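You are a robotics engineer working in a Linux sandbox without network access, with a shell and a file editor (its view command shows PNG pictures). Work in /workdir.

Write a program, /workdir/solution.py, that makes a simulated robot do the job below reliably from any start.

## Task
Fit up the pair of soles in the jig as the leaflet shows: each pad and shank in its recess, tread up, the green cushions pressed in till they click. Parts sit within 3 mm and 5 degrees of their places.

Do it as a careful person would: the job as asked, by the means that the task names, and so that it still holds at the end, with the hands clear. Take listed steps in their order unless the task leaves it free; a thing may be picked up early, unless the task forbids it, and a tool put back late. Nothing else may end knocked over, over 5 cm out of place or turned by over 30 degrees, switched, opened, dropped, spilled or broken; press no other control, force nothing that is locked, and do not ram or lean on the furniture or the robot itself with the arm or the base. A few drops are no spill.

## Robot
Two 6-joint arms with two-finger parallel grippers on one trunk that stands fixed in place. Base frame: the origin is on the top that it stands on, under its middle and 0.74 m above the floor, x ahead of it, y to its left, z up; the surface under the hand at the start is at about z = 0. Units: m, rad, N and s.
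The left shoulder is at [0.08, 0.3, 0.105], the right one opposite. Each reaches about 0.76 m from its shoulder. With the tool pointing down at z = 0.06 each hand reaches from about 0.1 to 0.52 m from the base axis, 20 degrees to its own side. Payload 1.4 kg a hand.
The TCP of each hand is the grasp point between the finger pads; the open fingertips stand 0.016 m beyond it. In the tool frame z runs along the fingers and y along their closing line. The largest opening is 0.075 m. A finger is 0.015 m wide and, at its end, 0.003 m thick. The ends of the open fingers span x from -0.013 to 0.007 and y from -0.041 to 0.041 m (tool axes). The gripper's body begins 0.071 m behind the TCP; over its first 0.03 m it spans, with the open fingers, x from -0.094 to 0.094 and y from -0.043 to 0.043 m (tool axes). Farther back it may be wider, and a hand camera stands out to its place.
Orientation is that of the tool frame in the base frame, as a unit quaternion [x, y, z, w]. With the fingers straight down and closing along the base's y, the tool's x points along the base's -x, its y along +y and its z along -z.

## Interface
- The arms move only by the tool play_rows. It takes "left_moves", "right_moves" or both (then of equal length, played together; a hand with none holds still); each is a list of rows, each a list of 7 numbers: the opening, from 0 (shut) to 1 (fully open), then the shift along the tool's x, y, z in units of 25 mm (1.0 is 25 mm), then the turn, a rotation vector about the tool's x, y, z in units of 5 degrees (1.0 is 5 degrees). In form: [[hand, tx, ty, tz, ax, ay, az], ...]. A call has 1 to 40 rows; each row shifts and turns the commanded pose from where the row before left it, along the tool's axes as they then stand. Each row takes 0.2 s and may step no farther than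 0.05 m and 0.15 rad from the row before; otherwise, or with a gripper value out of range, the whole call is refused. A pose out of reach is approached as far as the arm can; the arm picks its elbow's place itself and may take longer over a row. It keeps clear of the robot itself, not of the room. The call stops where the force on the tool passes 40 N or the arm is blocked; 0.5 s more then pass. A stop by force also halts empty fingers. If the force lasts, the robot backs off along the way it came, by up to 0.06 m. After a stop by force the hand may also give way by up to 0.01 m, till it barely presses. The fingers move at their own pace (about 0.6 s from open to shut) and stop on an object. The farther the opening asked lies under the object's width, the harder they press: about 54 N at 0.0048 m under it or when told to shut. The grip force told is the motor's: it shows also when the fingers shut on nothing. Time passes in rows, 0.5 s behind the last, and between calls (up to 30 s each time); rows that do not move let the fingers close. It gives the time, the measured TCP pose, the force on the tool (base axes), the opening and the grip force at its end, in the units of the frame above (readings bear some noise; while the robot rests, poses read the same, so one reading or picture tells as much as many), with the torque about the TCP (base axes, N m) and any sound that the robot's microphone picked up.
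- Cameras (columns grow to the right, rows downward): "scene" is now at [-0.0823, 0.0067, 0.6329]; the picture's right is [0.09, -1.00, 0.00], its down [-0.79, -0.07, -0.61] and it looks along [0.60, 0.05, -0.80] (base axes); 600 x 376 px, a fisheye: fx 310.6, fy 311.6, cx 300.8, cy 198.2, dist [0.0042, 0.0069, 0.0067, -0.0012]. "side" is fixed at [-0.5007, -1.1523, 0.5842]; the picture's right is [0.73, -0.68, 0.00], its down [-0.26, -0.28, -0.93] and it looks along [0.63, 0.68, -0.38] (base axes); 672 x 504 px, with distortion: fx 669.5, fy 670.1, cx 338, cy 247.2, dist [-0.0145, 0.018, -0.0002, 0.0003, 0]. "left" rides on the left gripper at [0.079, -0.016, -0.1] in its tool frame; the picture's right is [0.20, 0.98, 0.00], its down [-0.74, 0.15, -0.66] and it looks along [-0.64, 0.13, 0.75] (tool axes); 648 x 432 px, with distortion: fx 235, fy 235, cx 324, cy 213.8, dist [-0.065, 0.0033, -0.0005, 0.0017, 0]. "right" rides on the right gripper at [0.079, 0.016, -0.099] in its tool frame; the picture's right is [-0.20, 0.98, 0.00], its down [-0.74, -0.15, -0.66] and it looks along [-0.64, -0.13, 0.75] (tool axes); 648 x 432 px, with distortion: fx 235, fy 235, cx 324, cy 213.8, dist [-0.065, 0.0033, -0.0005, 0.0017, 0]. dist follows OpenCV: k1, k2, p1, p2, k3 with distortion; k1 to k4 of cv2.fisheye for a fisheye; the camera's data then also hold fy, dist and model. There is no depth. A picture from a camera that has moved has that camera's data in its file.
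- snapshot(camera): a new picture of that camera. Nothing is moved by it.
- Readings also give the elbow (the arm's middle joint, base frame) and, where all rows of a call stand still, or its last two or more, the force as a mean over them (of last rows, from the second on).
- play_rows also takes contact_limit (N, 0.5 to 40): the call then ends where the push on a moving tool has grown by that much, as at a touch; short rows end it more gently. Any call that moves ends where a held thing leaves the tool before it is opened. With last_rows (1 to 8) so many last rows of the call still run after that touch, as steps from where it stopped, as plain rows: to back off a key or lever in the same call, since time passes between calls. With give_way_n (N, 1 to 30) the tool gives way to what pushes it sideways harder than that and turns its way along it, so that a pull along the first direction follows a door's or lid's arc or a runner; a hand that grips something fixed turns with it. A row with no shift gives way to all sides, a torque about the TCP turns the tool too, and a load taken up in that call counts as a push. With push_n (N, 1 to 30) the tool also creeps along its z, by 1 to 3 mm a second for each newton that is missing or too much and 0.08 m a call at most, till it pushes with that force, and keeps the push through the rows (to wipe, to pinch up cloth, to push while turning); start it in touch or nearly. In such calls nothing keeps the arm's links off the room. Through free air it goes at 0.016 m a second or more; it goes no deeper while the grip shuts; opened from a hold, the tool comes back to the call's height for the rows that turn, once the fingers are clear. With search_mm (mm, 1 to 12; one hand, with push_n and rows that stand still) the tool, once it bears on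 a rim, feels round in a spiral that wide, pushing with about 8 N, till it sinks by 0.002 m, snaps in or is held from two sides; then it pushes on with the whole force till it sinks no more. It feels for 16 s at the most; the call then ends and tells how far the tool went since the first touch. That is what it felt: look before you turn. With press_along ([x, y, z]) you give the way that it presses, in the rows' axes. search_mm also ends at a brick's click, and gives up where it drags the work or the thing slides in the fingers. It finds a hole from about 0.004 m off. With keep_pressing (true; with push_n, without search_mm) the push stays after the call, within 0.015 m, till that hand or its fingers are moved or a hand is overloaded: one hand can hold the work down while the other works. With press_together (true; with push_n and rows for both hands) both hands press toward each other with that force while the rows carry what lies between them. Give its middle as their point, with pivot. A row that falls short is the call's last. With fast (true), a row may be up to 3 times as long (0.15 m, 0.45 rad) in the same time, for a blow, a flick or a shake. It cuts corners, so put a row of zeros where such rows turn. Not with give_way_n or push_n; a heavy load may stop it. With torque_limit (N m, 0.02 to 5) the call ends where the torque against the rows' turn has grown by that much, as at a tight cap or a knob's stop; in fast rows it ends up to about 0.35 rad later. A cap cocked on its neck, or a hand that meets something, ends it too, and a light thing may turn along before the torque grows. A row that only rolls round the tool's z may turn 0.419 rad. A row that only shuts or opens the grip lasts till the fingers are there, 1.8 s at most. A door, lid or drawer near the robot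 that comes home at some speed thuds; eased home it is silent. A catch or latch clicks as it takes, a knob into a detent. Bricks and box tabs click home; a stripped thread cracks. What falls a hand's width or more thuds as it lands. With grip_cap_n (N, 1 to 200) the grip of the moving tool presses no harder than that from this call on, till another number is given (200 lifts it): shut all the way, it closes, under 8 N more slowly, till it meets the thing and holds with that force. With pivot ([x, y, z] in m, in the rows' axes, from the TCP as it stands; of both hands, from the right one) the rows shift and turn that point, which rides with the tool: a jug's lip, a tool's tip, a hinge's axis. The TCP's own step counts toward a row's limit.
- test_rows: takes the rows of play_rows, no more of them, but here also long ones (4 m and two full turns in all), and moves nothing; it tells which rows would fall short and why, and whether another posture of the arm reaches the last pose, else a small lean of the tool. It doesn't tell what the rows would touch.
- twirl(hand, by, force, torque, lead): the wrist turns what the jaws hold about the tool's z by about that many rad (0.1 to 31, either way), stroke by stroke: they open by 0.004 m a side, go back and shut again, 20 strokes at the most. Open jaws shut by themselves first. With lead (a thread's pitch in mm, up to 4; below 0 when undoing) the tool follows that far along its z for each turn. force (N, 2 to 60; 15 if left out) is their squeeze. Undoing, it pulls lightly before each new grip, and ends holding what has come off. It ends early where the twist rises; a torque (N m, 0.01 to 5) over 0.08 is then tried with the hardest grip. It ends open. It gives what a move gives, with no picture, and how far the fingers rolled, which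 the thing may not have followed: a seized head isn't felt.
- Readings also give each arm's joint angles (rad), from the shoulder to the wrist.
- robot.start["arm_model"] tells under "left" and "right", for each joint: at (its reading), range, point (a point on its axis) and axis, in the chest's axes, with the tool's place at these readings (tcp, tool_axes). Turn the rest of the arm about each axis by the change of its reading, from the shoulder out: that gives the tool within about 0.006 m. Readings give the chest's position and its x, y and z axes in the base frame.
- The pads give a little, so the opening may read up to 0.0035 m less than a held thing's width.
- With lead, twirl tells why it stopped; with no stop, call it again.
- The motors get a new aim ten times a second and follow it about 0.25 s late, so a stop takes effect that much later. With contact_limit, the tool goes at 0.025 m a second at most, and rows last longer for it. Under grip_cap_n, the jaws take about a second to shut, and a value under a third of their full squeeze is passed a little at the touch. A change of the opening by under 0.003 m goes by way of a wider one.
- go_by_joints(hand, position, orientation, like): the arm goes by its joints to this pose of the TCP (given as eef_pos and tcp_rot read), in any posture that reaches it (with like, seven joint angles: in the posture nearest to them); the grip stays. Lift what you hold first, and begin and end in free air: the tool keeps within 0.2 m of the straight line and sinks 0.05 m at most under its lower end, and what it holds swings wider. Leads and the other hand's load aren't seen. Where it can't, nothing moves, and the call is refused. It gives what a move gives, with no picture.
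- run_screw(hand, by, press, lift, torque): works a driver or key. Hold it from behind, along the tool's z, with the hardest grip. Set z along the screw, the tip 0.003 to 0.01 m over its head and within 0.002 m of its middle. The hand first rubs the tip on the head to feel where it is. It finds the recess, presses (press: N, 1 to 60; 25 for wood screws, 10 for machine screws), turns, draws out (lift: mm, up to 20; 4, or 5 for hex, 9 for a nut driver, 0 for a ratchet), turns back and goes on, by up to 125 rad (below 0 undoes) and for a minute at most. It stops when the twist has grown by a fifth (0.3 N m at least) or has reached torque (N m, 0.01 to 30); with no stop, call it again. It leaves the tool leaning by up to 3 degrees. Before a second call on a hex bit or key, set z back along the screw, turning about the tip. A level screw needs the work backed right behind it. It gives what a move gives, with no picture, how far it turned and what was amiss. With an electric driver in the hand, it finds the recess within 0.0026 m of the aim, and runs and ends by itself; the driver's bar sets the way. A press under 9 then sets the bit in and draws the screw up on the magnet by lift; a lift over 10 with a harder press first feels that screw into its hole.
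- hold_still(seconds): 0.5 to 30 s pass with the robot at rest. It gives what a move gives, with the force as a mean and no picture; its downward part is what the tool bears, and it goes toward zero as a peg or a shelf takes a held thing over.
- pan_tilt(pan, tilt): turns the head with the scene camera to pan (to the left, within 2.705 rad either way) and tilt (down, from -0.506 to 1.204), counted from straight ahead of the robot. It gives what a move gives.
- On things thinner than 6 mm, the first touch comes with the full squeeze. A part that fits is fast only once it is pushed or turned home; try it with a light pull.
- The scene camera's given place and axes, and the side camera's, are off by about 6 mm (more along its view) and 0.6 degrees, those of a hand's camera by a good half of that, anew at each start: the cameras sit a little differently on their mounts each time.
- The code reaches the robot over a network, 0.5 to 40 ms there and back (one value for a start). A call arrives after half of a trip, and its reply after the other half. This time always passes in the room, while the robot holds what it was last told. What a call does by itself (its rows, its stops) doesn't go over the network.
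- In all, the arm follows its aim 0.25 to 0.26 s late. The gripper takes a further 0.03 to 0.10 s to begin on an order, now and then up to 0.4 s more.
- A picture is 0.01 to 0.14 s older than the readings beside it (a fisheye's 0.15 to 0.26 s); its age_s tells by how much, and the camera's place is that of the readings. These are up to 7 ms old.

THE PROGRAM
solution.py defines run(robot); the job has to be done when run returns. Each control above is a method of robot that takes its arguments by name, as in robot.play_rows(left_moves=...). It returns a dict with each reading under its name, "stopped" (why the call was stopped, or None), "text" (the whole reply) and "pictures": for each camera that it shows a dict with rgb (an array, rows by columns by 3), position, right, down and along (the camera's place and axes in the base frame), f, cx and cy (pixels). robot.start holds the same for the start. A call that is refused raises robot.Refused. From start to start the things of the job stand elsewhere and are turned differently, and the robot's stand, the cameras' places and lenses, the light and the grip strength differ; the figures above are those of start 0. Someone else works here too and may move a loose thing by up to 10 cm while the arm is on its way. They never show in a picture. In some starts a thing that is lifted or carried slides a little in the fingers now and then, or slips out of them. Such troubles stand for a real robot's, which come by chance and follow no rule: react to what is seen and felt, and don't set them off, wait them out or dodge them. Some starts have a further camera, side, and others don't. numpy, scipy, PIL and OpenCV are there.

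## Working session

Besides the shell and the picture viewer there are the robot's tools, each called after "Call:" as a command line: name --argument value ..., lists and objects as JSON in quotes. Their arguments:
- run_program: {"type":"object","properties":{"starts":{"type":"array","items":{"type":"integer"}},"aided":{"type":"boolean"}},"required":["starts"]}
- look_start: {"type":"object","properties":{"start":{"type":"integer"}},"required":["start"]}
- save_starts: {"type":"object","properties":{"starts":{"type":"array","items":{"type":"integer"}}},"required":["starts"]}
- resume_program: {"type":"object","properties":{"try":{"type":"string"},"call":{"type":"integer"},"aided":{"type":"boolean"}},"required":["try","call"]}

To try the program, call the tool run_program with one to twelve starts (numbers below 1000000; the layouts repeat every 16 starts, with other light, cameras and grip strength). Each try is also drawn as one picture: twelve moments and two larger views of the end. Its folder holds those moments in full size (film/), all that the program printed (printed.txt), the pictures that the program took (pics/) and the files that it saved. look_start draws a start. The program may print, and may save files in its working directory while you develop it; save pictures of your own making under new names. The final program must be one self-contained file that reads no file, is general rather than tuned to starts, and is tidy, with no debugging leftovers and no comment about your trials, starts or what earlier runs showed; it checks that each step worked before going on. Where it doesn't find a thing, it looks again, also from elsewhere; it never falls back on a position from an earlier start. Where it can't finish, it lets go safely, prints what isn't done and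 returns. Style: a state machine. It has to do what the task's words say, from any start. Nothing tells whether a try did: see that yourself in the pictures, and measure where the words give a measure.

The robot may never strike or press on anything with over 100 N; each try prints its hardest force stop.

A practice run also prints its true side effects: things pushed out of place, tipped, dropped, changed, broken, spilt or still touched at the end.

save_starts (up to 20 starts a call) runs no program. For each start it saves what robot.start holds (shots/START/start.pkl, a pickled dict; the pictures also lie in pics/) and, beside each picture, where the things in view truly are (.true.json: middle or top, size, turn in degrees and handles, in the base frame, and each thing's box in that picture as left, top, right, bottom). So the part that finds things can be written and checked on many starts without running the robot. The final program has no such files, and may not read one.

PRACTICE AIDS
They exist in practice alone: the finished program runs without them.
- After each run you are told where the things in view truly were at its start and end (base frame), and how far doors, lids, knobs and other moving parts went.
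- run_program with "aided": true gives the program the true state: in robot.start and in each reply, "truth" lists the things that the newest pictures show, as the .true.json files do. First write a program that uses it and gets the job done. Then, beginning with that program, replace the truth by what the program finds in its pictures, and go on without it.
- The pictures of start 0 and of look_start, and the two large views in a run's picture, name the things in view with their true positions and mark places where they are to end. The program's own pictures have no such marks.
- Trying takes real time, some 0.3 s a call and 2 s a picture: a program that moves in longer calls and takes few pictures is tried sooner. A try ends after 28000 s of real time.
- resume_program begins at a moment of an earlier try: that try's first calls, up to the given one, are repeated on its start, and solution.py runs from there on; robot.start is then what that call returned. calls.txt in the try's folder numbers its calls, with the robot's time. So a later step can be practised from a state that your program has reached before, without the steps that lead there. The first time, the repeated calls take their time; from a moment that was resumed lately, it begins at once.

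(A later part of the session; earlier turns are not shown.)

```bash
cd /workdir; cat src/p1_geo.py
```

```text
"""Fits up a pair of soles in their jig: midsoles, then shanks and cushions, then pads.

The head camera surveys the table. Each arm is then calibrated on the jig with its hand camera. Every item goes
through the states FIND, PLAN, PICK, PLACE and CHECK, and is fetched or set down on the way where one grip
cannot take it to its place. Units are m, rad and N; a pose is a 4 x 4 matrix in the base frame.
"""
import itertools

import cv2
import numpy as np
from scipy.interpolate import CubicSpline
from scipy.ndimage import map_coordinates, median_filter
from scipy.spatial.transform import Rotation

# ---------------------------------------------------------------------------------------------- rigid motions

UP = np.array([0.0, 0.0, 1.0])


def rx(a):
    c, s = np.cos(a), np.sin(a)
    return np.array([[1, 0, 0], [0, c, -s], [0, s, c]])


def ry(a):
    c, s = np.cos(a), np.sin(a)
    return np.array([[c, 0, s], [0, 1, 0], [-s, 0, c]])


def rz(a):
    c, s = np.cos(a), np.sin(a)
    return np.array([[c, -s, 0], [s, c, 0], [0, 0, 1]])


def rotvec(R):
    return Rotation.from_matrix(R).as_rotvec()


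def rotmat(v):
    return cv2.Rodrigues(np.asarray(v, float))[0]


def pose(R, p):
    T = np.eye(4)
    T[:3, :3], T[:3, 3] = R, p
    return T


def flat(x, y, z=0.0, yaw=0.0):
    return pose(rz(yaw), [x, y, z])


def inv(T):
    return pose(T[:3, :3].T, -T[:3, :3].T @ T[:3, 3])


def apply(T, X):
    return X @ T[:3, :3].T + T[:3, 3]


def step(v):
    """The pose of a shift v[:3] and a turn v[3:]."""
    return pose(rotmat(v[3:]), v[:3])


def gap(A, B):
    """The shift and turn that lead from pose A to pose B, in A's axes."""
    D = inv(A) @ B
    return np.r_[D[:3, 3], rotvec(D[:3, :3])]


def raised(T, dz):
    return flat(0, 0, dz) @ T


def heading(T):
    return np.arctan2(T[1, 0] - T[0, 1], T[0, 0] + T[1, 1])


def wrap(a):
    return (a + np.pi) % (2 * np.pi) - np.pi


def norm(v):
    return np.linalg.norm(v, axis=-1)


def at_height(P, z):
    return np.column_stack([P, np.broadcast_to(z, len(P))])


def distance_to_line(X, a, b):
    """How near the nearest of some points is to the straight line from a to b."""
    along = np.clip((X - a) @ (b - a) / norm(b - a) ** 2, 0, 1)
    return norm(X - a - along[:, None] * (b - a)).min()


def jacobian(f, n, eps=1e-5):
    """The value of f at the zero vector of length n, and its derivative there."""
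    f0 = f(np.zeros(n))
    return f0, np.column_stack([(f(eps * e) - f0) / eps for e in np.eye(n)])


# --------------------------------------------------------------------------------------------- the arm's links
# Joints are counted as: base yaw, shoulder, elbow, wrist pitch, wrist lean, roll.

SIDE = {"left": 1.0, "right": -1.0}
BASE = {hand: np.array([0.06, 0.3 * s, 0.105]) for hand, s in SIDE.items()}
SHOULDER_OUT, UPPER_ARM, FOREARM, ELBOW_STRAIGHT, WRIST = 0.02, 0.264, 0.25225, 0.2401, 0.074
HUB = np.array([-0.044, 0.0, -0.1663])
DOWN = np.diag([-1.0, 1.0, -1.0])
JOINT_MIN = np.array([-2.4, -1.45, 0.50, -1.47, -1.45, -2.0])
JOINT_MAX = np.array([2.4, 2.0, 3.0, 1.47, 1.45, 2.0])
TIP, FULL_OPENING = 0.016, 0.075
CAMERA_MOUNT = {hand: pose(Rotation.from_matrix([[0.2026 * s, -0.7388, -0.6428], [0.9793, 0.1529 * s, 0.133 * s],
                                                 [0, -0.6565, 0.7544]]).as_matrix(), [0.0793, -0.0163 * s, -0.1001])
                for hand, s in SIDE.items()}
# Cross-sections of a finger in the tool's frame: z, the range of x, and the range of y beyond half the opening.
FINGER = np.array([[16.1, -4.2, 5.6, 0.2, 2.6], [8.2, -11.7, 6.4, 0.1, 3.4], [-12.8, -29.7, 6.4, 0.9, 7.1],
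                   [-32.3, -47.7, 6.4, 2.2, 15.5], [-60.6, -47, 9, 2, 25.1], [-74, -47, 12, 2, 28]]) / 1000
FINGER_RIM = np.array([[np.interp(z, FINGER[::-1, 0], FINGER[::-1, edge]), 0, z]
                       for z in np.linspace(-0.02, FINGER[0, 0], 72) for edge in (1, 2)])


def links(hand, u):
    """Shoulder, elbow, wrist and hub points, the wrist's axes and the tool's pose at joint angles u."""
    turned = rz(u[0])
    out = turned[:, 0]
    shoulder = BASE[hand] + SHOULDER_OUT * out
    elbow = shoulder + UPPER_ARM * (np.sin(u[1]) * out + np.cos(u[1]) * UP)
    slope = u[1] + u[2] - ELBOW_STRAIGHT
    wrist = elbow + FOREARM * (np.sin(slope) * out + np.cos(slope) * UP)
    axes = turned @ ry(u[1] + u[2] + u[3] - np.pi)
    hub = wrist - WRIST * axes[:, 2]
    R = axes @ rx(u[4]) @ DOWN @ rz(u[5])
    return shoulder, elbow, wrist, hub, axes, pose(R, hub - R @ HUB)


def forward(hand, u):
    return links(hand, u)[-1]


def inverse(hand, T):
    """Joint angles for a tool pose, whatever their limits; None beyond the arm's length."""
    R = T[:3, :3]
    hub = apply(T, HUB) - BASE[hand]
    yaw = np.arctan2(hub[1], hub[0])
    z = rz(-yaw) @ R[:, 2]
    lean, pitch = np.arcsin(np.clip(z[1], -1, 1)), np.arctan2(z[0], -z[2])
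    r = np.hypot(hub[0], hub[1]) - SHOULDER_OUT - WRIST * np.sin(pitch)
    h = hub[2] + WRIST * np.cos(pitch)
    c = (r * r + h * h - UPPER_ARM ** 2 - FOREARM ** 2) / (2 * UPPER_ARM * FOREARM)
    if abs(c) > 1:
        return None
    bend = np.arccos(c)
    shoulder = np.arctan2(r, h) - np.arctan2(FOREARM * np.sin(bend), UPPER_ARM + FOREARM * np.cos(bend))
    elbow = bend + ELBOW_STRAIGHT
    rest = (rz(yaw) @ ry(-pitch) @ rx(lean) @ DOWN).T @ R
    return np.array([yaw, shoulder, elbow, np.pi - pitch - shoulder - elbow, lean, np.arctan2(rest[1, 0], rest[0, 0])])


def gravity_torques(hand, u):
    shoulder, elbow, wrist, hub, axes, T = links(hand, u)
    centres = np.array([(shoulder + elbow) / 2, (elbow + wrist) / 2, wrist, hub, hub + T[:3, :3] @ [0.005, 0, 0.06]])
    weights = 9.8 * np.array([1.4, 1.0, 0.4, 0.4, 0.7])
    across = axes[:, 1]

    def about(point, axis, first):
        lever = weights[first:] @ (centres[first:] - point)
        return lever[0] * axis[1] - lever[1] * axis[0]

    return np.array([0, about(shoulder, across, 0), about(elbow, across, 1), about(wrist, across, 3),
                     about(hub, axes[:, 0], 4), 0])


def finger_corners(width, side):
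    """The corners of one finger's cross-sections in the tool's frame."""
    return np.array([[[x, side * (width / 2 + y), z] for x in (x0, x1) for y in (y0, y1)]
                     for z, x0, x1, y0, y1 in FINGER])


def finger_points(width, density=3):
    """Points along the edges of both fingers' lower halves."""
    corners = np.concatenate([finger_corners(width, side)[:4] for side in (-1, 1)], 1)
    return np.vstack([corners[k] + n / density * (corners[k + 1] - corners[k]) for k in range(3) for n in range(density)])


# ------------------------------------------------------------------------------------------ the things' shapes
# Outlines of the left midsole and its recesses as x, y pairs in 0.1 mm, y toward the toe; the right one is mirrored.

MIDSOLE_OUTLINE = [
    -95, 1310, -219, 1279, -320, 1200, -394, 1093, -442, 973, -468, 847, -478, 718, -472, 588, -452, 460,
    -408, 338, -355, 220, -306, 101, -255, -19, -217, -142, -212, -271, -240, -397, -275, -522, -312, -646,
    -343, -772, -357, -900, -348, -1029, -298, -1148, -207, -1239, -90, -1294, 38, -1310, 164, -1285, 276, -1222,
    360, -1123, 400, -1001, 402, -872, 387, -743, 371, -614, 365, -485, 360, -356, 356, -226, 370, -98, 401, 28,
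    428, 155, 453, 282, 474, 409, 474, 539, 456, 667, 424, 792, 377, 913, 315, 1026, 236, 1129, 142, 1218, 31, 1284]
RECESS_OUTLINES = {
    "shank": [139, 113, 116, 116, 16, 116, -4, 114, -20, 109, -32, 100, -41, 86, -76, 3, -79, -17, -77, -35, -28, -331,
              -24, -345, -17, -358, -8, -367, 5, -373, 32, -376, 100, -376, 120, -374, 131, -370, 141, -363, 149, -353,
              154, -339, 206, -38, 207, -16, 206, -4, 201, 13, 170, 87, 156, 104],
    "cushion": np.column_stack([24 + 156 * np.cos(np.arange(48) * np.pi / 24),
                                -600 + 156 * np.sin(np.arange(48) * np.pi / 24)]),
    "toe pad": [-365, 1012, -368, 990, -362, 971, -347, 958, -322, 948, 283, 803, 301, 802, 315, 806, 328, 817, 334, 830,
                336, 845, 333, 862, 317, 899, 289, 952, 245, 1022, 217, 1059, 182, 1099, 131, 1150, 65, 1199, 14, 1226,
                -40, 1245, -60, 1249, -85, 1251, -132, 1247, -154, 1242, -180, 1232, -221, 1209, -263, 1173, -303, 1126,
                -338, 1071],
    "inner pad": [-392, 834, -399, 828, -407, 818, -411, 806, -414, 789, -418, 707, -415, 629, -408, 552, -396, 483,
                  -383, 440, -363, 387, -354, 375, -345, 367, -309, 355, -120, 309, -97, 308, -81, 313, -71, 321,
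                  -64, 333, -59, 365, -59, 715, -61, 740, -68, 756, -82, 769, -103, 777, -324, 832, -365, 840, -380, 839],
    "outer pad": [93, 718, 82, 709, 74, 696, 71, 681, 69, 657, 69, 311, 70, 294, 75, 280, 82, 270, 91, 262, 124, 250,
                  324, 203, 343, 202, 360, 207, 374, 220, 385, 248, 408, 368, 417, 450, 417, 480, 413, 545, 404, 614,
                  396, 640, 388, 650, 381, 657, 358, 666, 129, 721, 110, 723],
    "heel pad": [342, -912, 337, -898, 326, -885, 313, -878, 296, -875, -256, -874, -268, -877, -279, -883, -289, -893,
                 -295, -905, -298, -927, -296, -984, -284, -1043, -272, -1073, -259, -1098, -243, -1123, -222, -1148,
                 -179, -1186, -152, -1204, -121, -1220, -96, -1230, -55, -1242, -26, -1248, 12, -1251, 69, -1248,
                 104, -1242, 142, -1230, 192, -1208, 238, -1177, 262, -1155, 278, -1137, 297, -1113, 313, -1085,
                 332, -1036, 342, -977, 344, -932]}
# Grips on the left sole's items: a point on the closing line and that line's direction, in the sole's frame.
GRIPS = {"midsole": [(0.007, -0.0235, 0.0)],
         "shank": [(0.0064, -0.012, 0.0)],
         "cushion": [(0.0024, -0.060, k * np.pi / 6) for k in (-1, 0, 1)],
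         "toe pad": [(-0.0055, 0.1055, np.radians(76.5))],
         "inner pad": [(-0.0235, 0.057, np.radians(76.5)), (-0.0235, 0.059, 0.0)],
         "outer pad": [(0.024, 0.0465, 0.0), (0.024, 0.0465, np.radians(76.5))],
         "heel pad": [(0.0023, -0.106, np.pi / 2)]}
# Turns of those grips that will do for carrying an item, though not for fitting it.
SKEWS = {"midsole": [], "shank": np.radians([-13, 13, 78, 90, 102]), "cushion": np.radians([15, 90, 105]),
         **{pad: np.radians([-13, 13]) for pad in ("toe pad", "inner pad", "outer pad", "heel pad")}}
COLOUR = {"shank": "grey", "cushion": "lime", "toe pad": "red", "inner pad": "orange", "outer pad": "blue",
          "heel pad": "black"}
# A part's side as heights in mm, each with how far it stands out there beyond the outline.
PROFILES = {"shank": [(0, 0), (7.5, 0), (9.7, -0.8)], "cushion": [(0, 0.4), (7.5, 0.4), (9.7, -1.5)],
            "toe pad": [(0, 0), (8.5, 0), (10.7, -1)], "inner pad": [(0, 0.1), (8.5, 0.1), (10.7, -1.2)],
            "outer pad": [(0, 0.3), (8, 0.3), (10.7, -0.8)], "heel pad": [(0, -0.1), (8, -0.1), (10.7, -1.2)]}
HANDED = ("midsole", "toe pad", "inner pad", "outer pad")
PARTS = tuple(RECESS_OUTLINES)
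KINDS = ("midsole",) + PARTS
JIG_HALF, JIG_TOP, POCKET_X, POCKET_FLOOR, POCKET_PLAY = np.array([0.119, 0.149]), 0.018, 0.0555, 0.010, 0.0009
MIDSOLE_HEIGHT, RECESS_DEPTH, RECESS_PLAY, TREAD_DEPTH = 0.024, 0.004, 0.0006, 0.0035
LEAN, BACK_OFF, WIGGLE = 0.26, 0.006, 0.05
LEAFLET_HALF, LEAFLET_HEIGHT, LEAFLET_LEAN = 0.21, 0.265, 0.5


class Outline:
    """A closed curve as evenly spaced points with outward normals."""

    def __init__(self, corners, spacing, smooth=False):
        if cv2.contourArea(np.float32(corners * 1000), True) < 0:
            corners = corners[::-1]
        loop = np.vstack([corners, corners[:1]])
        along = np.r_[0, np.cumsum(norm(np.diff(loop, axis=0)))]
        t = np.linspace(0, along[-1], int(along[-1] / spacing), endpoint=False)
        if smooth:
            self.points = CubicSpline(along, loop, bc_type="periodic")(t)
        else:
            self.points = np.column_stack([np.interp(t, along, loop[:, k]) for k in (0, 1)])
        tangent = np.roll(self.points, -1, 0) - np.roll(self.points, 1, 0)
        self.normals = tangent[:, ::-1] * [1, -1] / norm(tangent)[:, None]

    def grown(self, by):
        return self.points + self.normals * np.reshape(by, (-1, 1))


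class Shape:
    """An item of the left (mirror 1) or right (mirror -1) sole. Its frame lies in the middle of its underside."""

    def __init__(self, kind, mirror):
        self.kind, self.mirror = kind, mirror
        self.name = ("left " if mirror > 0 else "right ") + kind
        sole = kind == "midsole"
        corners = np.reshape(MIDSOLE_OUTLINE if sole else RECESS_OUTLINES[kind], (-1, 2)) * [mirror, 1] / 1e4
        middle = np.zeros(2) if sole else (corners.min(0) + corners.max(0)) / 2
        self.outline = Outline(corners - middle, 0.003 if sole else 0.0015, sole)
        if sole:
            self.height = MIDSOLE_HEIGHT
            self.seat = flat(mirror * POCKET_X, 0, POCKET_FLOOR)
            self.recess = self.outline.grown(POCKET_PLAY)
        else:
            self.height = 0.011 if kind.endswith("pad") else 0.010
            self.seat = flat(*middle, MIDSOLE_HEIGHT - RECESS_DEPTH)
            self.recess = self.outline.points
            self.outline.points = self.outline.grown(-RECESS_PLAY)
        self.radius = norm(self.outline.points).max()
        self.grips = [self.centred(np.array([x * mirror, y]) - middle, a * mirror) for x, y, a in GRIPS[kind]]
        self.rough_grips = [self.centred(point, angle + skew) for point, angle, _ in self.grips for skew in SKEWS[kind]]
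        self.leeways = {} if sole else {lead: self.leeway(lead) for lead in np.radians(np.arange(0, 360, 15))}

    def centred(self, point, angle):
        """The middle, direction and width of the grip along the line through a point."""
        line = np.array([np.cos(angle), np.sin(angle)])
        offsets = self.outline.points - point
        along = (offsets @ line)[np.abs(offsets @ [-line[1], line[0]]) < 0.004]
        return point + line * (along.max() + along.min()) / 2, angle, along.max() - along.min()

    def silhouette(self, eye, low=0.0, high=1.0):
        """The points that bound a layer of the item as seen from a place in its frame, and their outward normals."""
        rim = self.outline
        levels = np.clip(np.array(PROFILES[self.kind]) / 1000, [low, -1], [high, 1])
        away = np.sum((rim.points - eye[:2]) * rim.normals, 1) / eye[2]
        z, grow = levels[np.argmax(away[:, None] * levels[:, 0] + levels[:, 1], 1)].T
        return at_height(rim.grown(grow), z), at_height(rim.normals, 0)

    def corner(self, lead):
        """The point of the underside that lies farthest along a bearing."""
        return np.array([*self.outline.points[np.argmax(self.outline.points @ rz(lead)[:2, 0])], 0])

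    def leaning(self, lead, tilt, forward, height, twist=0.0):
        """The part's pose in its seat's frame when it leans toward a bearing, its corner shifted forward and up."""
        ahead, across, corner = rz(lead)[:, 0], rz(lead)[:, 1], self.corner(lead)
        R = rz(twist) @ rotmat(tilt * across)
        return pose(R, corner + forward * ahead + height * UP - R @ corner)

    def leeway(self, lead):
        """How far off its aim the part may be for its lowest corner to dip into the recess."""
        X = apply(self.leaning(lead, LEAN, -BACK_OFF, RECESS_DEPTH / 2), at_height(self.outline.points, 0))
        return min(cv2.pointPolygonTest(np.float32(self.recess * 1000), tuple(x * 1000), True) / 1000
                   for x in X[X[:, 2] < RECESS_DEPTH, :2])

    def hull(self):
        points = self.outline.points[::6]
        return np.vstack([at_height(points, 0), at_height(points, self.height)])


SHAPES = {(kind, mirror): Shape(kind, mirror) for kind in KINDS for mirror in (1, -1)}


def pocket_edges():
    """The rims of the jig's pockets, with normals that lead from bright to dark."""
    soles = [SHAPES["midsole", mirror] for mirror in (1, -1)]
    return (np.vstack([at_height(s.recess + s.seat[:2, 3], JIG_TOP) for s in soles]),
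            np.vstack([at_height(-s.outline.normals, 0) for s in soles]))


def midsole_edges(mirror, recesses=PARTS):
    """The rims on a midsole's top, with normals that lead from bright to dark."""
    rim = SHAPES["midsole", mirror].outline
    points, normals = [rim.points], [rim.normals]
    for kind in recesses:
        shape = SHAPES[kind, mirror]
        points.append(shape.recess[::2] + shape.seat[:2, 3])
        normals.append(-shape.outline.normals[::2])
    return at_height(np.vstack(points), MIDSOLE_HEIGHT), at_height(np.vstack(normals), 0)
```

```bash
cd /workdir; cat src/p2_see.py
```

```text
# ---------------------------------------------------------------------------------------------------- pictures
# Colours as log(R/G), log(B/G) and a range of log brightness, in a picture balanced on the table's green.

PALETTE = {"table": (-0.38, -0.25, -0.9, 0.6), "black": (0, 0, -9, -0.75), "grey": (0, 0, -0.65, 0.1),
           "white": (0, 0, 0.25, 9), "yellow": (0.2, -0.62, -0.3, 9), "blue": (-0.2, 1.0, -9, 9),
           "orange": (0.62, -1.1, -9, 9), "red": (1.2, -0.2, -9, 9), "lime": (-0.65, -1.0, -9, 9)}
TABLE_RGB = 125 * np.exp([-0.38, 0, -0.25])
DARK = ("black", "grey")


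def lookalikes(kind):
    """The colours that a kind of part may show; in strong light orange pales to yellow."""
    return DARK if COLOUR[kind] in DARK else ("orange", "yellow") if COLOUR[kind] == "orange" else (COLOUR[kind],)


def sample(image, uv):
    return map_coordinates(image, [uv[..., 1], uv[..., 0]], order=1, mode="nearest")


class View:
    """A picture, the place of its camera, and a mask of the pixels that show something in the way."""

    def __init__(self, picture, place=None):
        self.lens = picture
        if place is None:
            axes = np.column_stack([picture["right"], picture["down"], picture["along"]])
            place = pose(Rotation.from_matrix(axes).as_matrix(), picture["position"])
        self.place = place
        rgb = cv2.GaussianBlur(np.asarray(picture["rgb"], np.float32), (0, 0), 0.6) + 4
        chroma = np.log(rgb[..., [0, 2]] / rgb[..., 1:2])
        green = (np.abs(chroma - PALETTE["table"][:2]).max(-1) < 0.15) & (rgb[..., 1] > 55)
        self.rgb = rgb * np.float32(TABLE_RGB / np.median(rgb[green], 0)) if green.mean() > 0.02 else rgb
        self.red, self.blue = (np.log(self.rgb[..., k] / self.rgb[..., 1]) for k in (0, 2))
        self.bright = np.log(self.rgb[..., 1] / TABLE_RGB[1])
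        self.hidden = np.zeros(self.bright.shape, np.uint8)
        self.distances = {}

    def pixels(self, X):
        """Where points in the camera's frame show in the picture."""
        z = np.maximum(X[..., 2], 1e-4)
        x, y, k = X[..., 0] / z, X[..., 1] / z, self.lens["dist"]
        r2 = x * x + y * y
        if self.lens["model"] == "fisheye":
            r = np.sqrt(r2) + 1e-12
            t = np.arctan(r)
            scale = t * np.polyval([k[3], k[2], k[1], k[0], 1], t * t) / r
            x, y = x * scale, y * scale
        else:
            r2 = np.minimum(r2, 6.0)
            scale = 1 + r2 * (k[0] + r2 * (k[1] + r2 * k[4]))
            x, y = (x * scale + 2 * k[2] * x * y + k[3] * (r2 + 2 * x * x),
                    y * scale + 2 * k[3] * x * y + k[2] * (r2 + 2 * y * y))
        uv = np.stack([self.lens["f"] * x + self.lens["cx"], self.lens["fy"] * y + self.lens["cy"]], -1) - 0.5
        return np.where(X[..., 2:] > 0.01, np.clip(uv, -3000, 3000), -3000.0)

    def project(self, X):
        return self.pixels(apply(inv(self.place), X))

    def shows(self, uv):
        rows, columns = self.hidden.shape
        u, v = np.clip(uv[..., 0], 0, columns - 1), np.clip(uv[..., 1], 0, rows - 1)
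        inside = (u > 3) & (u < columns - 4) & (v > 3) & (v < rows - 4)
        return inside & (self.hidden[np.int32(v + 0.5), np.int32(u + 0.5)] == 0)

    def hide(self, X, margin):
        """Masks the convex hull of points in the room, with a margin in pixels."""
        X = apply(inv(self.place), X.reshape(-1, 3))
        X = X[X[:, 2] > 0.012]
        if len(X) > 2:
            hull = cv2.convexHull(np.int32(self.pixels(X) + 0.5))
            cv2.fillConvexPoly(self.hidden, hull, 1)
            cv2.polylines(self.hidden, [hull], True, 1, int(2 * margin))

    def hide_hand(self, tool, width, margin):
        for side in (-1, 1):
            corners = apply(tool, finger_corners(width, side))
            for k in range(len(corners) - 1):
                self.hide(corners[k:k + 2], margin)
        for y in np.arange(-0.07, 0.06, 0.02):
            body = itertools.product((-0.03, 0.014), (y, y + 0.02), (-0.061, -0.15))
            self.hide(apply(tool, np.array(list(body))), margin + 3)

    def colour_distance(self, names):
        for name in set(names) - set(self.distances):
            red, blue, low, high = PALETTE[name]
            if name == "table":
                near = np.float32((np.hypot(self.red - red, self.blue - blue) < 0.25) & (self.bright > -0.5))
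                weight = cv2.blur(near, (41, 41)) + 0.02
                red, blue = ((cv2.blur(near * plane, (41, 41)) + 0.02 * usual) / weight
                             for plane, usual in ((self.red, red), (self.blue, blue)))
            shade = 0.6 * (self.bright - np.clip(self.bright, low, high))
            self.distances[name] = np.sqrt((self.red - red) ** 2 + (self.blue - blue) ** 2 + shade ** 2)
        return np.min([self.distances[name] for name in names], 0)

    def likeness(self, names, rivals=None):
        """For each pixel, from -1 to 1: how much nearer its colour is to the named ones than to their rivals."""
        own = self.colour_distance(names)
        other = self.colour_distance([name for name in rivals or PALETTE if name not in names])
        return np.float32((other - own) / (other + own + 1e-6))

    def part_field(self, kind, on_sole=False):
        """A picture that falls at the edge of a kind of part, toward what it lies on: the table or a sole."""
        if COLOUR[kind] in DARK:
            red, green, blue = np.moveaxis(self.rgb, -1, 0)
            if on_sole:
                darkness = -4 * np.log(cv2.morphologyEx(red + 20, cv2.MORPH_CLOSE, np.ones((7, 7))))
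                bluish = cv2.GaussianBlur(np.clip(self.blue - self.red, -0.1, 0.3), (0, 0), 0.8)
                return darkness + 12 * bluish * (kind == "shank")
            greenness = cv2.GaussianBlur(green - (red + blue) / 2, (0, 0), 0.7)
            around = cv2.blur(cv2.dilate(cv2.blur(greenness, (3, 3)), np.ones((9, 9))), (7, 7))
            return np.clip(1 - 2 * greenness / np.maximum(around, 10), -1, 1)
        if on_sole:
            return cv2.GaussianBlur(sharpened(self.likeness(lookalikes(kind))), (0, 0), 0.6)
        table = np.array(PALETTE["table"][:2])
        way = PALETTE[COLOUR[kind]][:2] - table
        share = np.float32((np.dstack([self.red, self.blue]) - table) @ way / (way @ way))
        core = cv2.erode(np.float32(share > 0.45), np.ones((3, 3)))
        full = (cv2.blur(core * np.minimum(share, 1.1), (25, 25)) + 0.01) / (cv2.blur(core, (25, 25)) + 0.01)
        return cv2.GaussianBlur(sharpened(2 * share / full - 1), (0, 0), 0.6)

    def from_above(self, field, grid):
        """A field of this picture on a grid of points in the room; 0 where the picture does not show them."""
        uv = self.project(grid)
        values = cv2.remap(field, np.float32(uv[..., 0]), np.float32(uv[..., 1]), cv2.INTER_LINEAR)
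        return np.where(self.shows(uv), values, 0).astype(np.float32)

    def edges(self, field, M, reach, X, N):
        """The steepest fall of a field along the normals N of points X, on a thing at M in the camera's frame."""
        uv = self.pixels(apply(M, X))
        tangent = self.pixels(apply(M, X + 1e-4 * np.cross(UP, N))) - uv
        normal = tangent[:, ::-1] * [1, -1] / (norm(tangent)[:, None] + 1e-12)
        normal *= np.sign(np.sum(normal * (self.pixels(apply(M, X + 1e-4 * N)) - uv), 1))[:, None]
        offsets = np.arange(-reach - 1.5, reach + 1.51, 0.5)
        profile = sample(field, uv[:, None] + offsets[None, :, None] * normal[:, None])
        fall = profile[:, :-4] - profile[:, 4:]
        k, i = np.argmax(fall[:, 1:-1], 1) + 1, np.arange(len(X))
        before, peak, after = fall[i, k - 1], fall[i, k], fall[i, k + 1]
        shift = offsets[k + 2] + 0.25 * (before - after) / np.minimum(before - 2 * peak + after, -1e-6)
        is_peak = (peak >= before) & (peak >= after)
        found = uv + np.where(is_peak, shift, 0)[:, None] * normal
        return found, normal, np.where(is_peak, peak, 0), self.shows(uv) & self.shows(found)


class Fit:
    """The pose of a thing whose edges were matched in a view, moving it only in the ways that `freedom` allows."""

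    def __init__(self, view, field, T, edges, reaches, freedom, contrast):
        freedom = np.asarray(freedom, float)
        free = np.eye(6)[freedom > 0]
        M, moved = inv(view.place) @ T, np.zeros(len(free))
        self.support, self.seen, self.information = 0.0, 0.0, np.zeros((6, 6))
        for reach in reaches:
            X, N = edges(inv(M)[:3, 3]) if callable(edges) else edges
            found, normal, strength, shown = view.edges(field, M, reach, X, N)
            used = shown & (strength > contrast)
            self.seen = shown.mean()
            if used.sum() < 12:
                self.support = 0.0
                break
            X, found, normal = X[used], found[used], normal[used]
            for _ in range(2):
                miss, J = jacobian(lambda v: np.sum((view.pixels(apply(M @ step(v @ free), X)) - found) * normal, 1),
                                   len(free))
                weight = 1 / (1 + (miss / max(0.5, reach / 4)) ** 2)
                H, prior = J.T @ (J * weight[:, None]), np.diag(freedom[freedom > 0] ** -2.0)
                change = -np.linalg.solve(H + prior, J.T @ (weight * miss) + prior @ moved)
                M, moved = M @ step(change @ free), moved + change
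            self.support = np.sum(1 / (1 + (miss + J @ change) ** 2)) / shown.sum()
            self.information = free.T @ H @ free
        self.pose = view.place @ M


ON_PLANE = (0.05, 0.05, 0, 0, 0, 1.0)
IN_SPACE = (0.02, 0.02, 0.02, 0.1, 0.1, 0.1)


class Grid:
    """Evenly spaced points over a rectangle of the table; rows run along x and columns along y."""

    def __init__(self, low, high, spacing):
        self.low, self.spacing = np.array(low, float), spacing
        self.xy = np.stack(np.meshgrid(*(np.arange(a, b, spacing) for a, b in zip(low, high)), indexing="ij"), -1)

    def at(self, z):
        return np.dstack([self.xy, np.full(self.xy.shape[:2], z)])

    def stencil(self, layers, radius, yaw):
        """A template of filled outlines, each with its value, turned by yaw; its weights sum to 1."""
        half = int(radius / self.spacing) + 1
        image = np.zeros((2 * half + 1,) * 2, np.float32)
        for points, value in layers:
            corners = (points @ rz(yaw)[:2, :2].T)[:, ::-1] / self.spacing + half
            cv2.fillPoly(image, [np.int32(corners * 16)], value, shift=4)
        return image / np.abs(image).sum()

    def match(self, fields, layers, radius, yaws):
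        """The best score and pose of templates on fields seen from above."""
        best = (-1.0, None)
        for yaw in yaws:
            score = sum(cv2.filter2D(field, -1, self.stencil(layer, radius, yaw), borderType=cv2.BORDER_CONSTANT)
                        for field, layer in zip(fields, layers)) / len(fields)
            k = np.unravel_index(np.argmax(score), score.shape)
            if score[k] > best[0]:
                best = (float(score[k]), flat(*self.xy[k], 0, yaw))
        return best


def box(half, grow=0.0):
    return np.array([[-1, -1], [1, -1], [1, 1], [-1, 1]]) * (np.asarray(half) + grow)


def sharpened(field):
    return np.clip(3 * field, -1, 1)


def spot_jig(view, grid):
    plate = view.from_above(sharpened(view.likeness(DARK)), grid.at(JIG_TOP))
    shade = view.from_above(view.bright, grid.at(JIG_TOP))
    on_plate = np.float32(plate > 0)
    mean = cv2.blur(shade * on_plate, (21, 21)) / (cv2.blur(on_plate, (21, 21)) + 1e-3)
    relief = np.clip(10 * (shade - mean), -1, 1) * on_plate
    pockets = [(SHAPES["midsole", m].recess + [m * POCKET_X, 0], -1) for m in (1, -1)]
    layers = [[(box(JIG_HALF, 0.025), -1), (box(JIG_HALF), 1)], [(box(JIG_HALF), 1)] + pockets]
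    return grid.match([plate, relief], layers, 0.24, np.radians(np.arange(0, 360, 4)))


def spot_midsoles(view, z=0.0):
    """Matches of either midsole on the large patches of their recesses' yellow, as (score, shape, pose), best first."""
    pale, yellow = (sharpened(view.likeness(names)) for names in (["white", "yellow"], ["yellow"]))
    height = z + MIDSOLE_HEIGHT - 0.002

    def match(shape, middle, half, spacing, yaws):
        rim, grid = shape.outline, Grid(middle - half, middle + half, spacing)
        recesses = [(SHAPES[kind, shape.mirror].recess + SHAPES[kind, shape.mirror].seat[:2, 3], 1) for kind in PARTS]
        layers = [[(rim.grown(0.02), -1), (rim.grown(0.008), 0), (rim.points, 1)], [(rim.points, -1)] + recesses]
        return grid.match([view.from_above(field, grid.at(height)) for field in (pale, yellow)], layers, 0.16, yaws)

    table, spots = Grid((0, -0.95), (0.7, 0.85), 0.004), []
    mask = cv2.morphologyEx(np.uint8(view.from_above(yellow, table.at(height)) > 0), cv2.MORPH_OPEN, np.ones((3, 3)))
    count, labels, stats, _ = cv2.connectedComponentsWithStats(cv2.dilate(mask, np.ones((7, 7))))
    for k, mirror in itertools.product(1 + np.argsort(-stats[1:, 4])[:4], (1, -1)):
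        if stats[k, 4] * table.spacing ** 2 > 0.004:
            shape = SHAPES["midsole", mirror]
            _, T = match(shape, table.xy[labels == k].mean(0), 0.22, 0.006, np.radians(np.arange(0, 360, 6)))
            score, T = match(shape, T[:2, 3], 0.17, 0.003, heading(T) + np.radians(np.arange(-4, 5, 1)))
            spots.append((score, shape, raised(T, z)))
    return sorted(spots, key=lambda spot: -spot[0])


def patches(mask, grid):
    """The patches of a mask on a grid that have about the size of a part."""
    count, labels, stats, _ = cv2.connectedComponentsWithStats(cv2.morphologyEx(np.uint8(mask), cv2.MORPH_OPEN, np.ones((3, 3))))
    return [np.uint8(labels == k) for k in range(1, count)
            if 3e-4 < stats[k, 4] * grid.spacing ** 2 < 5e-3 and max(stats[k, 2:4]) * grid.spacing <= 0.11]


def spot_parts(view, grid, z=0.005):
    """Patches of a part's colour and size that lie on the table's green, as (kind, x and y) pairs."""
    points = grid.at(z)
    table = view.from_above(view.likeness(["table"]), points)
    shade = view.from_above(view.bright, points)
    spots = []
    for kind in ("cushion", "toe pad", "inner pad", "outer pad", "shank"):
        for patch in patches(view.from_above(view.likeness(lookalikes(kind)), points) > 0, grid):
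            near, far = (cv2.dilate(patch, np.ones((2 * int(d / grid.spacing) + 1,) * 2)) for d in (0.008, 0.02))
            ring = table[far > near]
            if np.sum(ring > 0) > 0.55 * np.sum(ring != 0) > 0.15 * len(ring):
                around = np.median(shade[(far > near) & (table > 0)])
                black = kind == "shank" and np.percentile(shade[patch > 0], 70) - around < -0.55
                spots.append(("heel pad" if black else kind, grid.xy[patch > 0].mean(0)))
    return spots


def spot_leaflet(view, jig):
    """The pose of the middle of the leaflet's front foot, with y leading away from the jig; None if not seen."""
    def border(half, grow):
        foot = [(k * half, -grow) for k in np.linspace(-0.97, 0.97, 20)]
        x, z = np.array(foot + [(k * (half + grow), h) for k in (-1, 1) for h in np.linspace(0.005, 0.06, 8)]).T
        return np.column_stack([x, LEAFLET_LEAN * z, z])

    shade, best = np.log(view.rgb.min(-1)), (0.35, None)
    shifts = Grid((-0.2, JIG_HALF[1]), (0.2, JIG_HALF[1] + 0.11), 0.004).at(0.0).reshape(-1, 1, 3)
    for yaw, half in itertools.product(np.radians(np.arange(-12, 13)), LEAFLET_HALF * np.array([0.97, 1, 1.03])):
        paper, beside = (sample(shade, view.project(apply(jig, shifts + border(half, grow) @ rz(yaw).T)))
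                         for grow in (-0.004, 0.004))
        score = np.clip(paper - beside, -1, 1).mean(1)
        if score.max() > best[0]:
            best = (score.max(), jig @ flat(*shifts[score.argmax(), 0], yaw))
    log("   leaflet", best[0])  #DEV
    return best[1]


def fit_midsole(view, mirror, T, reaches, freedom, recesses=PARTS):
    return Fit(view, view.rgb.min(-1), T, midsole_edges(mirror, recesses), reaches, freedom, 10)


def fit_part(view, shape, T, reaches, freedom, field=None):
    field = view.part_field(shape.kind) if field is None else field
    freedom = np.array(freedom) * [1, 1, 1, 1, 1, shape.kind != "cushion"]
    return Fit(view, field, T, shape.silhouette, reaches, freedom, 0.3)


def identify_part(view, kind, xy, z=0.0):
    """The best fitting shape and fit for a patch of a kind's colour, over all turns and all parts of that colour."""
    field = view.part_field(kind, z > 0)
    shapes = [SHAPES[other, mirror] for other in PARTS if lookalikes(other) == lookalikes(kind)
              for mirror in ((1, -1) if other in HANDED else (1,))]
    yaws = [0.0] if kind == "cushion" else np.radians(np.arange(0, 360, 24))
    reach = max(3, int(0.006 * view.lens["f"] / norm(view.place[:3, 3] - [*xy, z])))
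    fits = [(shape, fit_part(view, shape, flat(*xy, z, yaw), (reach, reach, 3), ON_PLANE, field))
            for shape in shapes for yaw in yaws]
    fits.sort(key=lambda pair: -pair[1].support * pair[1].seen)
    fits = [(shape, fit_part(view, shape, fit.pose, (3, 2), ON_PLANE, field)) for shape, fit in fits[:6]]
    return max(fits, key=lambda pair: pair[1].support * (1 + pair[1].seen))


def misfit(view, shape, seat):
    """How far a part's edge strays from where it would be in its recess, and how much of that edge is in sight."""
    M = inv(view.place) @ seat
    eye = inv(M)[:3, 3]
    X, N = shape.silhouette(eye, RECESS_DEPTH)
    uv = view.pixels(apply(M, X))
    reach = max(3, int(0.006 * view.lens["f"] / norm(eye)))
    found, normal, strength, shown = view.edges(view.part_field(shape.kind, True), M, reach, X, N)
    scale = np.maximum(np.sum((view.pixels(apply(M, X + 1e-3 * N)) - uv) * normal, 1) / 1e-3, 1)
    grooved = view.pixels(apply(M, shape.silhouette(eye, RECESS_DEPTH, shape.height - TREAD_DEPTH)[0]))
    stray = np.min([np.abs(np.sum((found - expected) * normal, 1)) for expected in (uv, grooved)], 0)
    stray = np.where(strength > 0.3, stray / scale, 0.006) * shown
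    return median_filter(stray, 9, mode="wrap").max(), shown.mean()
```

```bash
cd /workdir; sed -n 1,290p src/p3_arm.py
```

```text
# ---------------------------------------------------------------------------------------------------- the room

# Points that bound the gripper's body and its camera, in the tool's frame.
BODY = np.array([[x, s * y, z] for x, y, z in [
    (-0.094, 0.043, -0.071), (-0.04, 0.052, -0.068), (0.012, 0.052, -0.065), (0.055, 0.043, -0.075),
    (0.098, 0.035, -0.086), (0.113, 0.035, -0.103), (0.08, 0.035, -0.135), (-0.094, 0.04, -0.13),
    (-0.085, 0.035, -0.2)] for s in (-1, 0, 1)])
# Points on the gripper's axis that the robot keeps well away from its own body.
CORE = np.array([[-0.044, 0, -0.085], [-0.044, 0, -0.11]])
WALL_X, TABLE_HALF, BASE_PLATE_HALF, TRAVEL_HEIGHT = 0.755, 0.72, (0.04, 0.105), 0.06


class Setback(Exception):
    """A step did not work; the state machine decides how to go on."""


def hand_points(width):
    return np.vstack([finger_corners(width, side)[[0, 3, 4]].reshape(-1, 3) for side in (-1, 1)] + [BODY])


def hover(tool, height):
    """A tool pose drawn back by a height, partly along the fingers."""
    way = UP - tool[:3, 2]
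    return pose(tool[:3, :3], tool[:3, 3] + height * way / way[2])


class Room:
    """The things that stand too tall to be passed over."""

    def __init__(self):
        self.jig = None
        self.leaflet = None

    def clearance(self, X):
        """How far the nearest of some points is from the wall, the leaflet, the head's mast and the arms' bases."""
        gaps = [WALL_X - X[:, 0], norm(X[:, :2]) - np.where(X[:, 2] < 0.08, 0.055, 0.04)]
        gaps += [np.maximum(norm(X[:, :2] - base[:2]) - 0.045, X[:, 2] - 0.15) for base in BASE.values()]
        if self.leaflet is not None:
            x, y, z = apply(inv(self.leaflet), X).T
            gaps.append(np.max([np.abs(x) - LEAFLET_HALF - 0.005, 0.85 * (LEAFLET_LEAN * z - y), z - LEAFLET_HEIGHT], 0))
        return np.min(gaps)

    def hide_leaflet(self, view):
        x, z = Grid((-LEAFLET_HALF, 0), (LEAFLET_HALF + 0.01, LEAFLET_HEIGHT), 0.02).xy.reshape(-1, 2).T
        view.hide(apply(self.leaflet, np.column_stack([x, LEAFLET_LEAN * z, z])), 1)


# ------------------------------------------------------------------------------------------------------ an arm
# What parts an arm's readings from its true pose: joint offsets, the seats of its base and of its camera, sag under
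# load and backlash. These are the usual values and their spreads; Calibration finds the actual ones.

OFFSET, FOOT, SEAT, SAG, LASH = (slice(k, k + 6) for k in range(0, 30, 6))
MODEL_USUAL = np.r_[np.zeros(10), -0.012, np.zeros(7),
                    0, 0.0008, 0.0014, 0.007, 0.011, 0, 0.0034, 0.0012, 0.0007, 0.0008, 0.002, 0.002]
MODEL_SPREAD = np.r_[0.015, 0.015, 0.015, 0.06, 0.045, 0.045, 0.02, 0.02, 0.02, 0.008, 0.012, 0,
                     0.003, 0.003, 0.006, 0.006, 0.006, 0.006,
                     0, 0.0005, 0.0006, 0.004, 0.005, 0, 0.0007, 0.0003, 0.0003, 0.0005, 0.0008, 0.0008]
JOINT_NOISE = 0.001
JOINT_STIFFNESS = np.array([130, 130, 130, 10, 10, 10])
ROW_UNIT, ROW_GRAIN = np.repeat([0.025, np.radians(5)], 3), np.repeat([0.0001, np.radians(0.01)], 3)
HOME, REST_YAW = np.array([0, 0.44, 1.29, 1.42, 0, 0]), 1.35


class Arm:
    """Moves one arm to true poses, making up for its reading errors and its joints' friction."""

    def __init__(self, robot, hand, room):
        self.robot, self.hand, self.room = robot, hand, room
        self.model = MODEL_USUAL.copy()
        self.friction = np.array([0.0065, 0.007, 0.017, 0.014, 0.014, 0.015])
        self.u, self.side, self.clicks = None, np.zeros(6), 0
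        self.read(robot.start)
        self.aim = self.u.copy()
        self.commanded, self.in_step = forward(hand, self.aim), False
        self.opening = float(np.clip(self.width / FULL_OPENING, 0, 1))
        self.load = np.zeros((0, 3))
        self.goal, self.failures = self.q, []

    # What the readings mean.

    def read(self, reply):
        s, q = SIDE[self.hand], reply[self.hand + "_joint angles"]
        u = np.array([-s * q[0], q[1], q[3], q[4], s * (q[5] - np.pi / 2), -s * q[6]])
        miss, J = jacobian(lambda d: forward(self.hand, u + d)[:3, 3] - reply[self.hand + "_eef_pos"], 6)
        u -= J.T @ np.linalg.solve(J @ J.T + 0.03 * np.eye(3), miss)
        if self.u is not None:
            lash, lag = np.maximum(self.model[LASH], 0.0005), self.aim - u
            pushed = (np.abs(u - self.u) > 0.02) & (np.abs(lag) > 0.003)
            self.side = np.where(pushed, np.sign(lag), np.clip(self.side + (u - self.u) / lash, -1, 1))
        self.u, self.width, self.reply = u, reply[self.hand + "_gripper_width"], reply

    def joints(self, u, side, model):
        return u + model[OFFSET] + model[SAG] * gravity_torques(self.hand, u) - model[LASH] * side

    def foot(self, model=None):
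        """The motion that takes the arm from where it is read to stand to where it stands."""
        T = step((self.model if model is None else model)[FOOT])
        T[:3, 3] += BASE[self.hand] - T[:3, :3] @ BASE[self.hand]
        return T

    def tool_at(self, q, model=None):
        return self.foot(model) @ forward(self.hand, q)

    def camera_on(self, tool, model=None):
        return tool @ CAMERA_MOUNT[self.hand] @ step((self.model if model is None else model)[SEAT])

    @property
    def q(self):
        """The true joint angles."""
        return self.joints(self.u, self.side, self.model)

    @property
    def tool(self):
        return self.tool_at(self.q)

    def reading_for(self, q, side=0.0):
        return 2 * q - self.joints(q, side, self.model)

    def solve(self, T):
        """True joint angles for a true tool pose; None where the arm cannot take it."""
        q = inverse(self.hand, inv(self.foot()) @ T)
        return q if q is not None and self.slack(q) >= 0 else None

    def slack(self, q):
        """How far the nearest joint is from its limit."""
        return np.minimum(q - self.model[OFFSET] - JOINT_MIN, JOINT_MAX + self.model[OFFSET] - q).min()

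    def reach(self, T):
        q = self.solve(T)
        if q is None:
            raise Setback(f"a pose is out of the {self.hand} arm's reach")
        return q

    def look(self, margin=4):
        tool = self.tool
        view = View(self.robot.snapshot(camera=self.hand)["pictures"][self.hand], self.camera_on(tool))
        view.hide_hand(tool, self.width, margin)
        keep(self, view)  #DEV
        return view

    # Where it may go.

    def points(self, T, width=None):
        return apply(T, np.vstack([hand_points(self.opening * FULL_OPENING if width is None else width), self.load]))

    def clearance(self, q, width=None):
        """The least distance of the hand and its load from tall things, the arm's upper link and the other arm."""
        T = self.tool_at(q)
        X, core = self.points(T, width), apply(T, CORE)
        shoulder, elbow, *wrist = apply(self.foot(), np.array(links(self.hand, q)[:4]))
        return min(self.room.clearance(X), self.room.clearance(np.array(wrist)) - 0.035,
                   distance_to_line(X, shoulder, elbow) - 0.035, norm(X[:, :2] - BASE[self.hand][:2] * [1, -1]).min() - 0.08,
                   distance_to_line(core, shoulder, elbow) - 0.103, norm(core).min() - 0.127,
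                   *(distance_to_line(core, base * [1, 1, 0], base) - 0.112 for base in BASE.values()))

    def shun(self, weight):
        """Notes that the work went wrong at the goal of the last journey."""
        self.failures.append((self.tool_at(self.goal), weight))

    def aversion(self, T):
        """How much has gone wrong near a tool pose; infinite where that is too much to try it again."""
        total = sum(weight for goal, weight in self.failures
                    if norm((T - goal)[:2, 3]) < 0.035 and norm(gap(goal, T)[3:]) < 0.25)
        return total if total < 4 else np.inf

    def lowest(self, q):
        return self.points(self.tool_at(q))[:, 2].min()

    def lifted(self, q, height):
        """Joint angles near q with which nothing of the hand hangs lower than a height."""
        q = q.copy()
        for _ in range(6):
            short = height - self.lowest(q)
            if short < 0.001:
                break
            higher = inverse(self.hand, raised(forward(self.hand, q), short))
            q = q - [0, short / 0.5, 0, 0, 0, 0] if higher is None else higher
            q = np.clip(q, JOINT_MIN + self.model[OFFSET], JOINT_MAX + self.model[OFFSET])
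        return q

    def leg(self, a, b, height):
        way = gap(forward(self.hand, a), forward(self.hand, a + (b - a) / 20)) * 20
        count = int(max(norm(b - a) / 0.13, norm(way[3:]) / 0.12, norm(way[:3]) / 0.038)) + 1
        return [self.lifted(a + (b - a) * k / count, height) for k in range(1, count)] + [b]

    def detours(self, start, goal):
        """Lists of postures to pass on the way to a goal, the plainest first."""
        def drawn_in(q, roll):
            return np.array([q[0], 0.45, 1.85, 1.0, 0, roll])

        middle, random = (start + goal) / 2, np.random.default_rng(len(self.failures))
        yield from ([], [drawn_in(middle, middle[5])], [drawn_in(start, start[5]), drawn_in(goal, goal[5])],
                    [drawn_in(start, start[5]), drawn_in(middle, 0), drawn_in(goal, goal[5])])
        for spread in np.linspace(0.1, 0.8, 60):
            yield [np.clip(random.normal(middle, spread), JOINT_MIN + 0.1, JOINT_MAX - 0.1)]

    def route(self, goal, height=TRAVEL_HEIGHT):
        """A path of joint angles to a goal that keeps clear of the room and the robot; None if there is none."""
        start = self.q
        height = min(height, self.lowest(goal))

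        def clear_paths():
            for margin in np.minimum([0.02, 0.01], min(self.clearance(start), self.clearance(goal)) - 0.003):
                for stops in self.detours(start, goal):
                    corners = [start] + [self.lifted(q, height) for q in stops] + [goal]
                    path = [q for a, b in zip(corners, corners[1:]) for q in self.leg(a, b, height)]
                    if all(self.clearance(q) > margin for q in path):
                        yield path

        return next(filter(self.can_follow, itertools.islice(clear_paths(), 8)), None)

    # Moving.

    def drag(self, q, direction):
        """How far the aim has to lead the joints for them to move in a direction."""
        load = np.abs(gravity_torques(self.hand, q))
        return direction * (self.friction + [0, 0.0019 * load[1], 0, 0, 0, 0]) - load * [0, 0.0003, 0.0008, 0.005, 0, 0]

    def rows(self, aims, opening):
        """Rows that lead through a list of aims, and the commanded pose after them.

        A step that would be too long is split. The robot rounds each row, so each one makes up for the one before.
        """
        rows, last, T = [], self.aim, self.commanded
        for aim in aims:
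            for count in itertools.count(1):
                poses = [forward(self.hand, last + (aim - last) * k / count) for k in range(count + 1)]
                steps = [gap(A, B) for A, B in zip(poses, poses[1:])]
                if all(norm(s[:3]) < 0.048 and norm(s[3:]) < 0.145 for s in steps):
                    break
            for B in poses[1:]:
                move = np.round(gap(T, B) / ROW_GRAIN) * ROW_GRAIN
                rows.append([float(opening), *map(float, move / ROW_UNIT)])
                T = T @ step(move)
            last = aim
        return rows, T

    def play(self, aims, opening=None):
        aims = [np.clip(aim, JOINT_MIN - 0.03, JOINT_MAX + 0.03) for aim in aims]
        opening = self.opening if opening is None else opening
        rows, commanded = self.rows(aims, opening)
        before = (self.hand, TAG[0], self.u, self.aim, aims[-4:], len(aims))  #DEV
        for k in range(0, len(rows), 40):
            reply = self.robot.play_rows(**{self.hand + "_moves": rows[k:k + 40]})
            note(self, reply)  #DEV
            self.clicks += any(sound in reply["text"].partition("heard:")[2] for sound in ("snap", "click"))
            if reply["stopped"] or "out of reach" in reply["text"]:
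                self.shun(0 if reply["stopped"] else 4)
                self.read(reply)
                self.aim, self.commanded, self.in_step = self.u.copy(), forward(self.hand, self.u), False
                raise Setback(f"the {self.hand} arm fell short: {reply['stopped'] or 'out of reach'}")
        self.aim, self.commanded, self.opening = aims[-1], commanded, opening
        self.read(reply)
        record(before + (self.u, reply[self.hand + "_ft_force"]))  #DEV
        return reply

    def get_in_step(self):
        """Commands the present aim as a whole pose, since rows count from a pose that a stop leaves unknown."""
        T = forward(self.hand, self.aim)
        try:
            reply = self.robot.go_by_joints(hand=self.hand, position=T[:3, 3].tolist(),
                                            orientation=Rotation.from_matrix(T[:3, :3]).as_quat().tolist(),
                                            like=self.reply[self.hand + "_joint angles"])
        except self.robot.Refused:
            return
        note(self, reply)  #DEV
        self.commanded, self.in_step = T, not reply["stopped"]
        self.read(reply)
        log("   in step", self.u - self.aim)  #DEV

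    def can_follow(self, path):
        """Asks the robot whether it would go along a path of true joint angles."""
        aims = self.aims_along(path)
        picked = np.unique(np.linspace(0, len(aims) - 1, 40).round().astype(int))
        poses = [self.commanded] + [forward(self.hand, aims[k]) for k in picked]
        rows = [[self.opening, *map(float, gap(A, B) / ROW_UNIT)] for A, B in zip(poses, poses[1:])]
        try:
            text = self.robot.test_rows(**{self.hand + "_moves": rows})["text"]
        except self.robot.Refused:
            return False
        if "fall short" in text: log("   rehearsal:", text)  #DEV
        return "fall short" not in text

    def rehearse(self, first, last):
        """Makes sure that the arm can come down to a tool pose, go on to another and rise again, with some leeway."""
        shifts = [flat(x, y) for x, y in ((0, 0), (0.005, 0), (0, 0.005), (-0.005, 0), (0, -0.005), (0, 0))]
        poses = [hover(first, 0.03)] + [shift @ tool for tool in (first, last) for shift in shifts] + [hover(last, 0.03)]
        path = [q for q in map(self.solve, poses) if q is not None]
        if not path or not self.can_follow(path + [self.lifted(path[-1], TRAVEL_HEIGHT)]):
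            self.shun(4)
```

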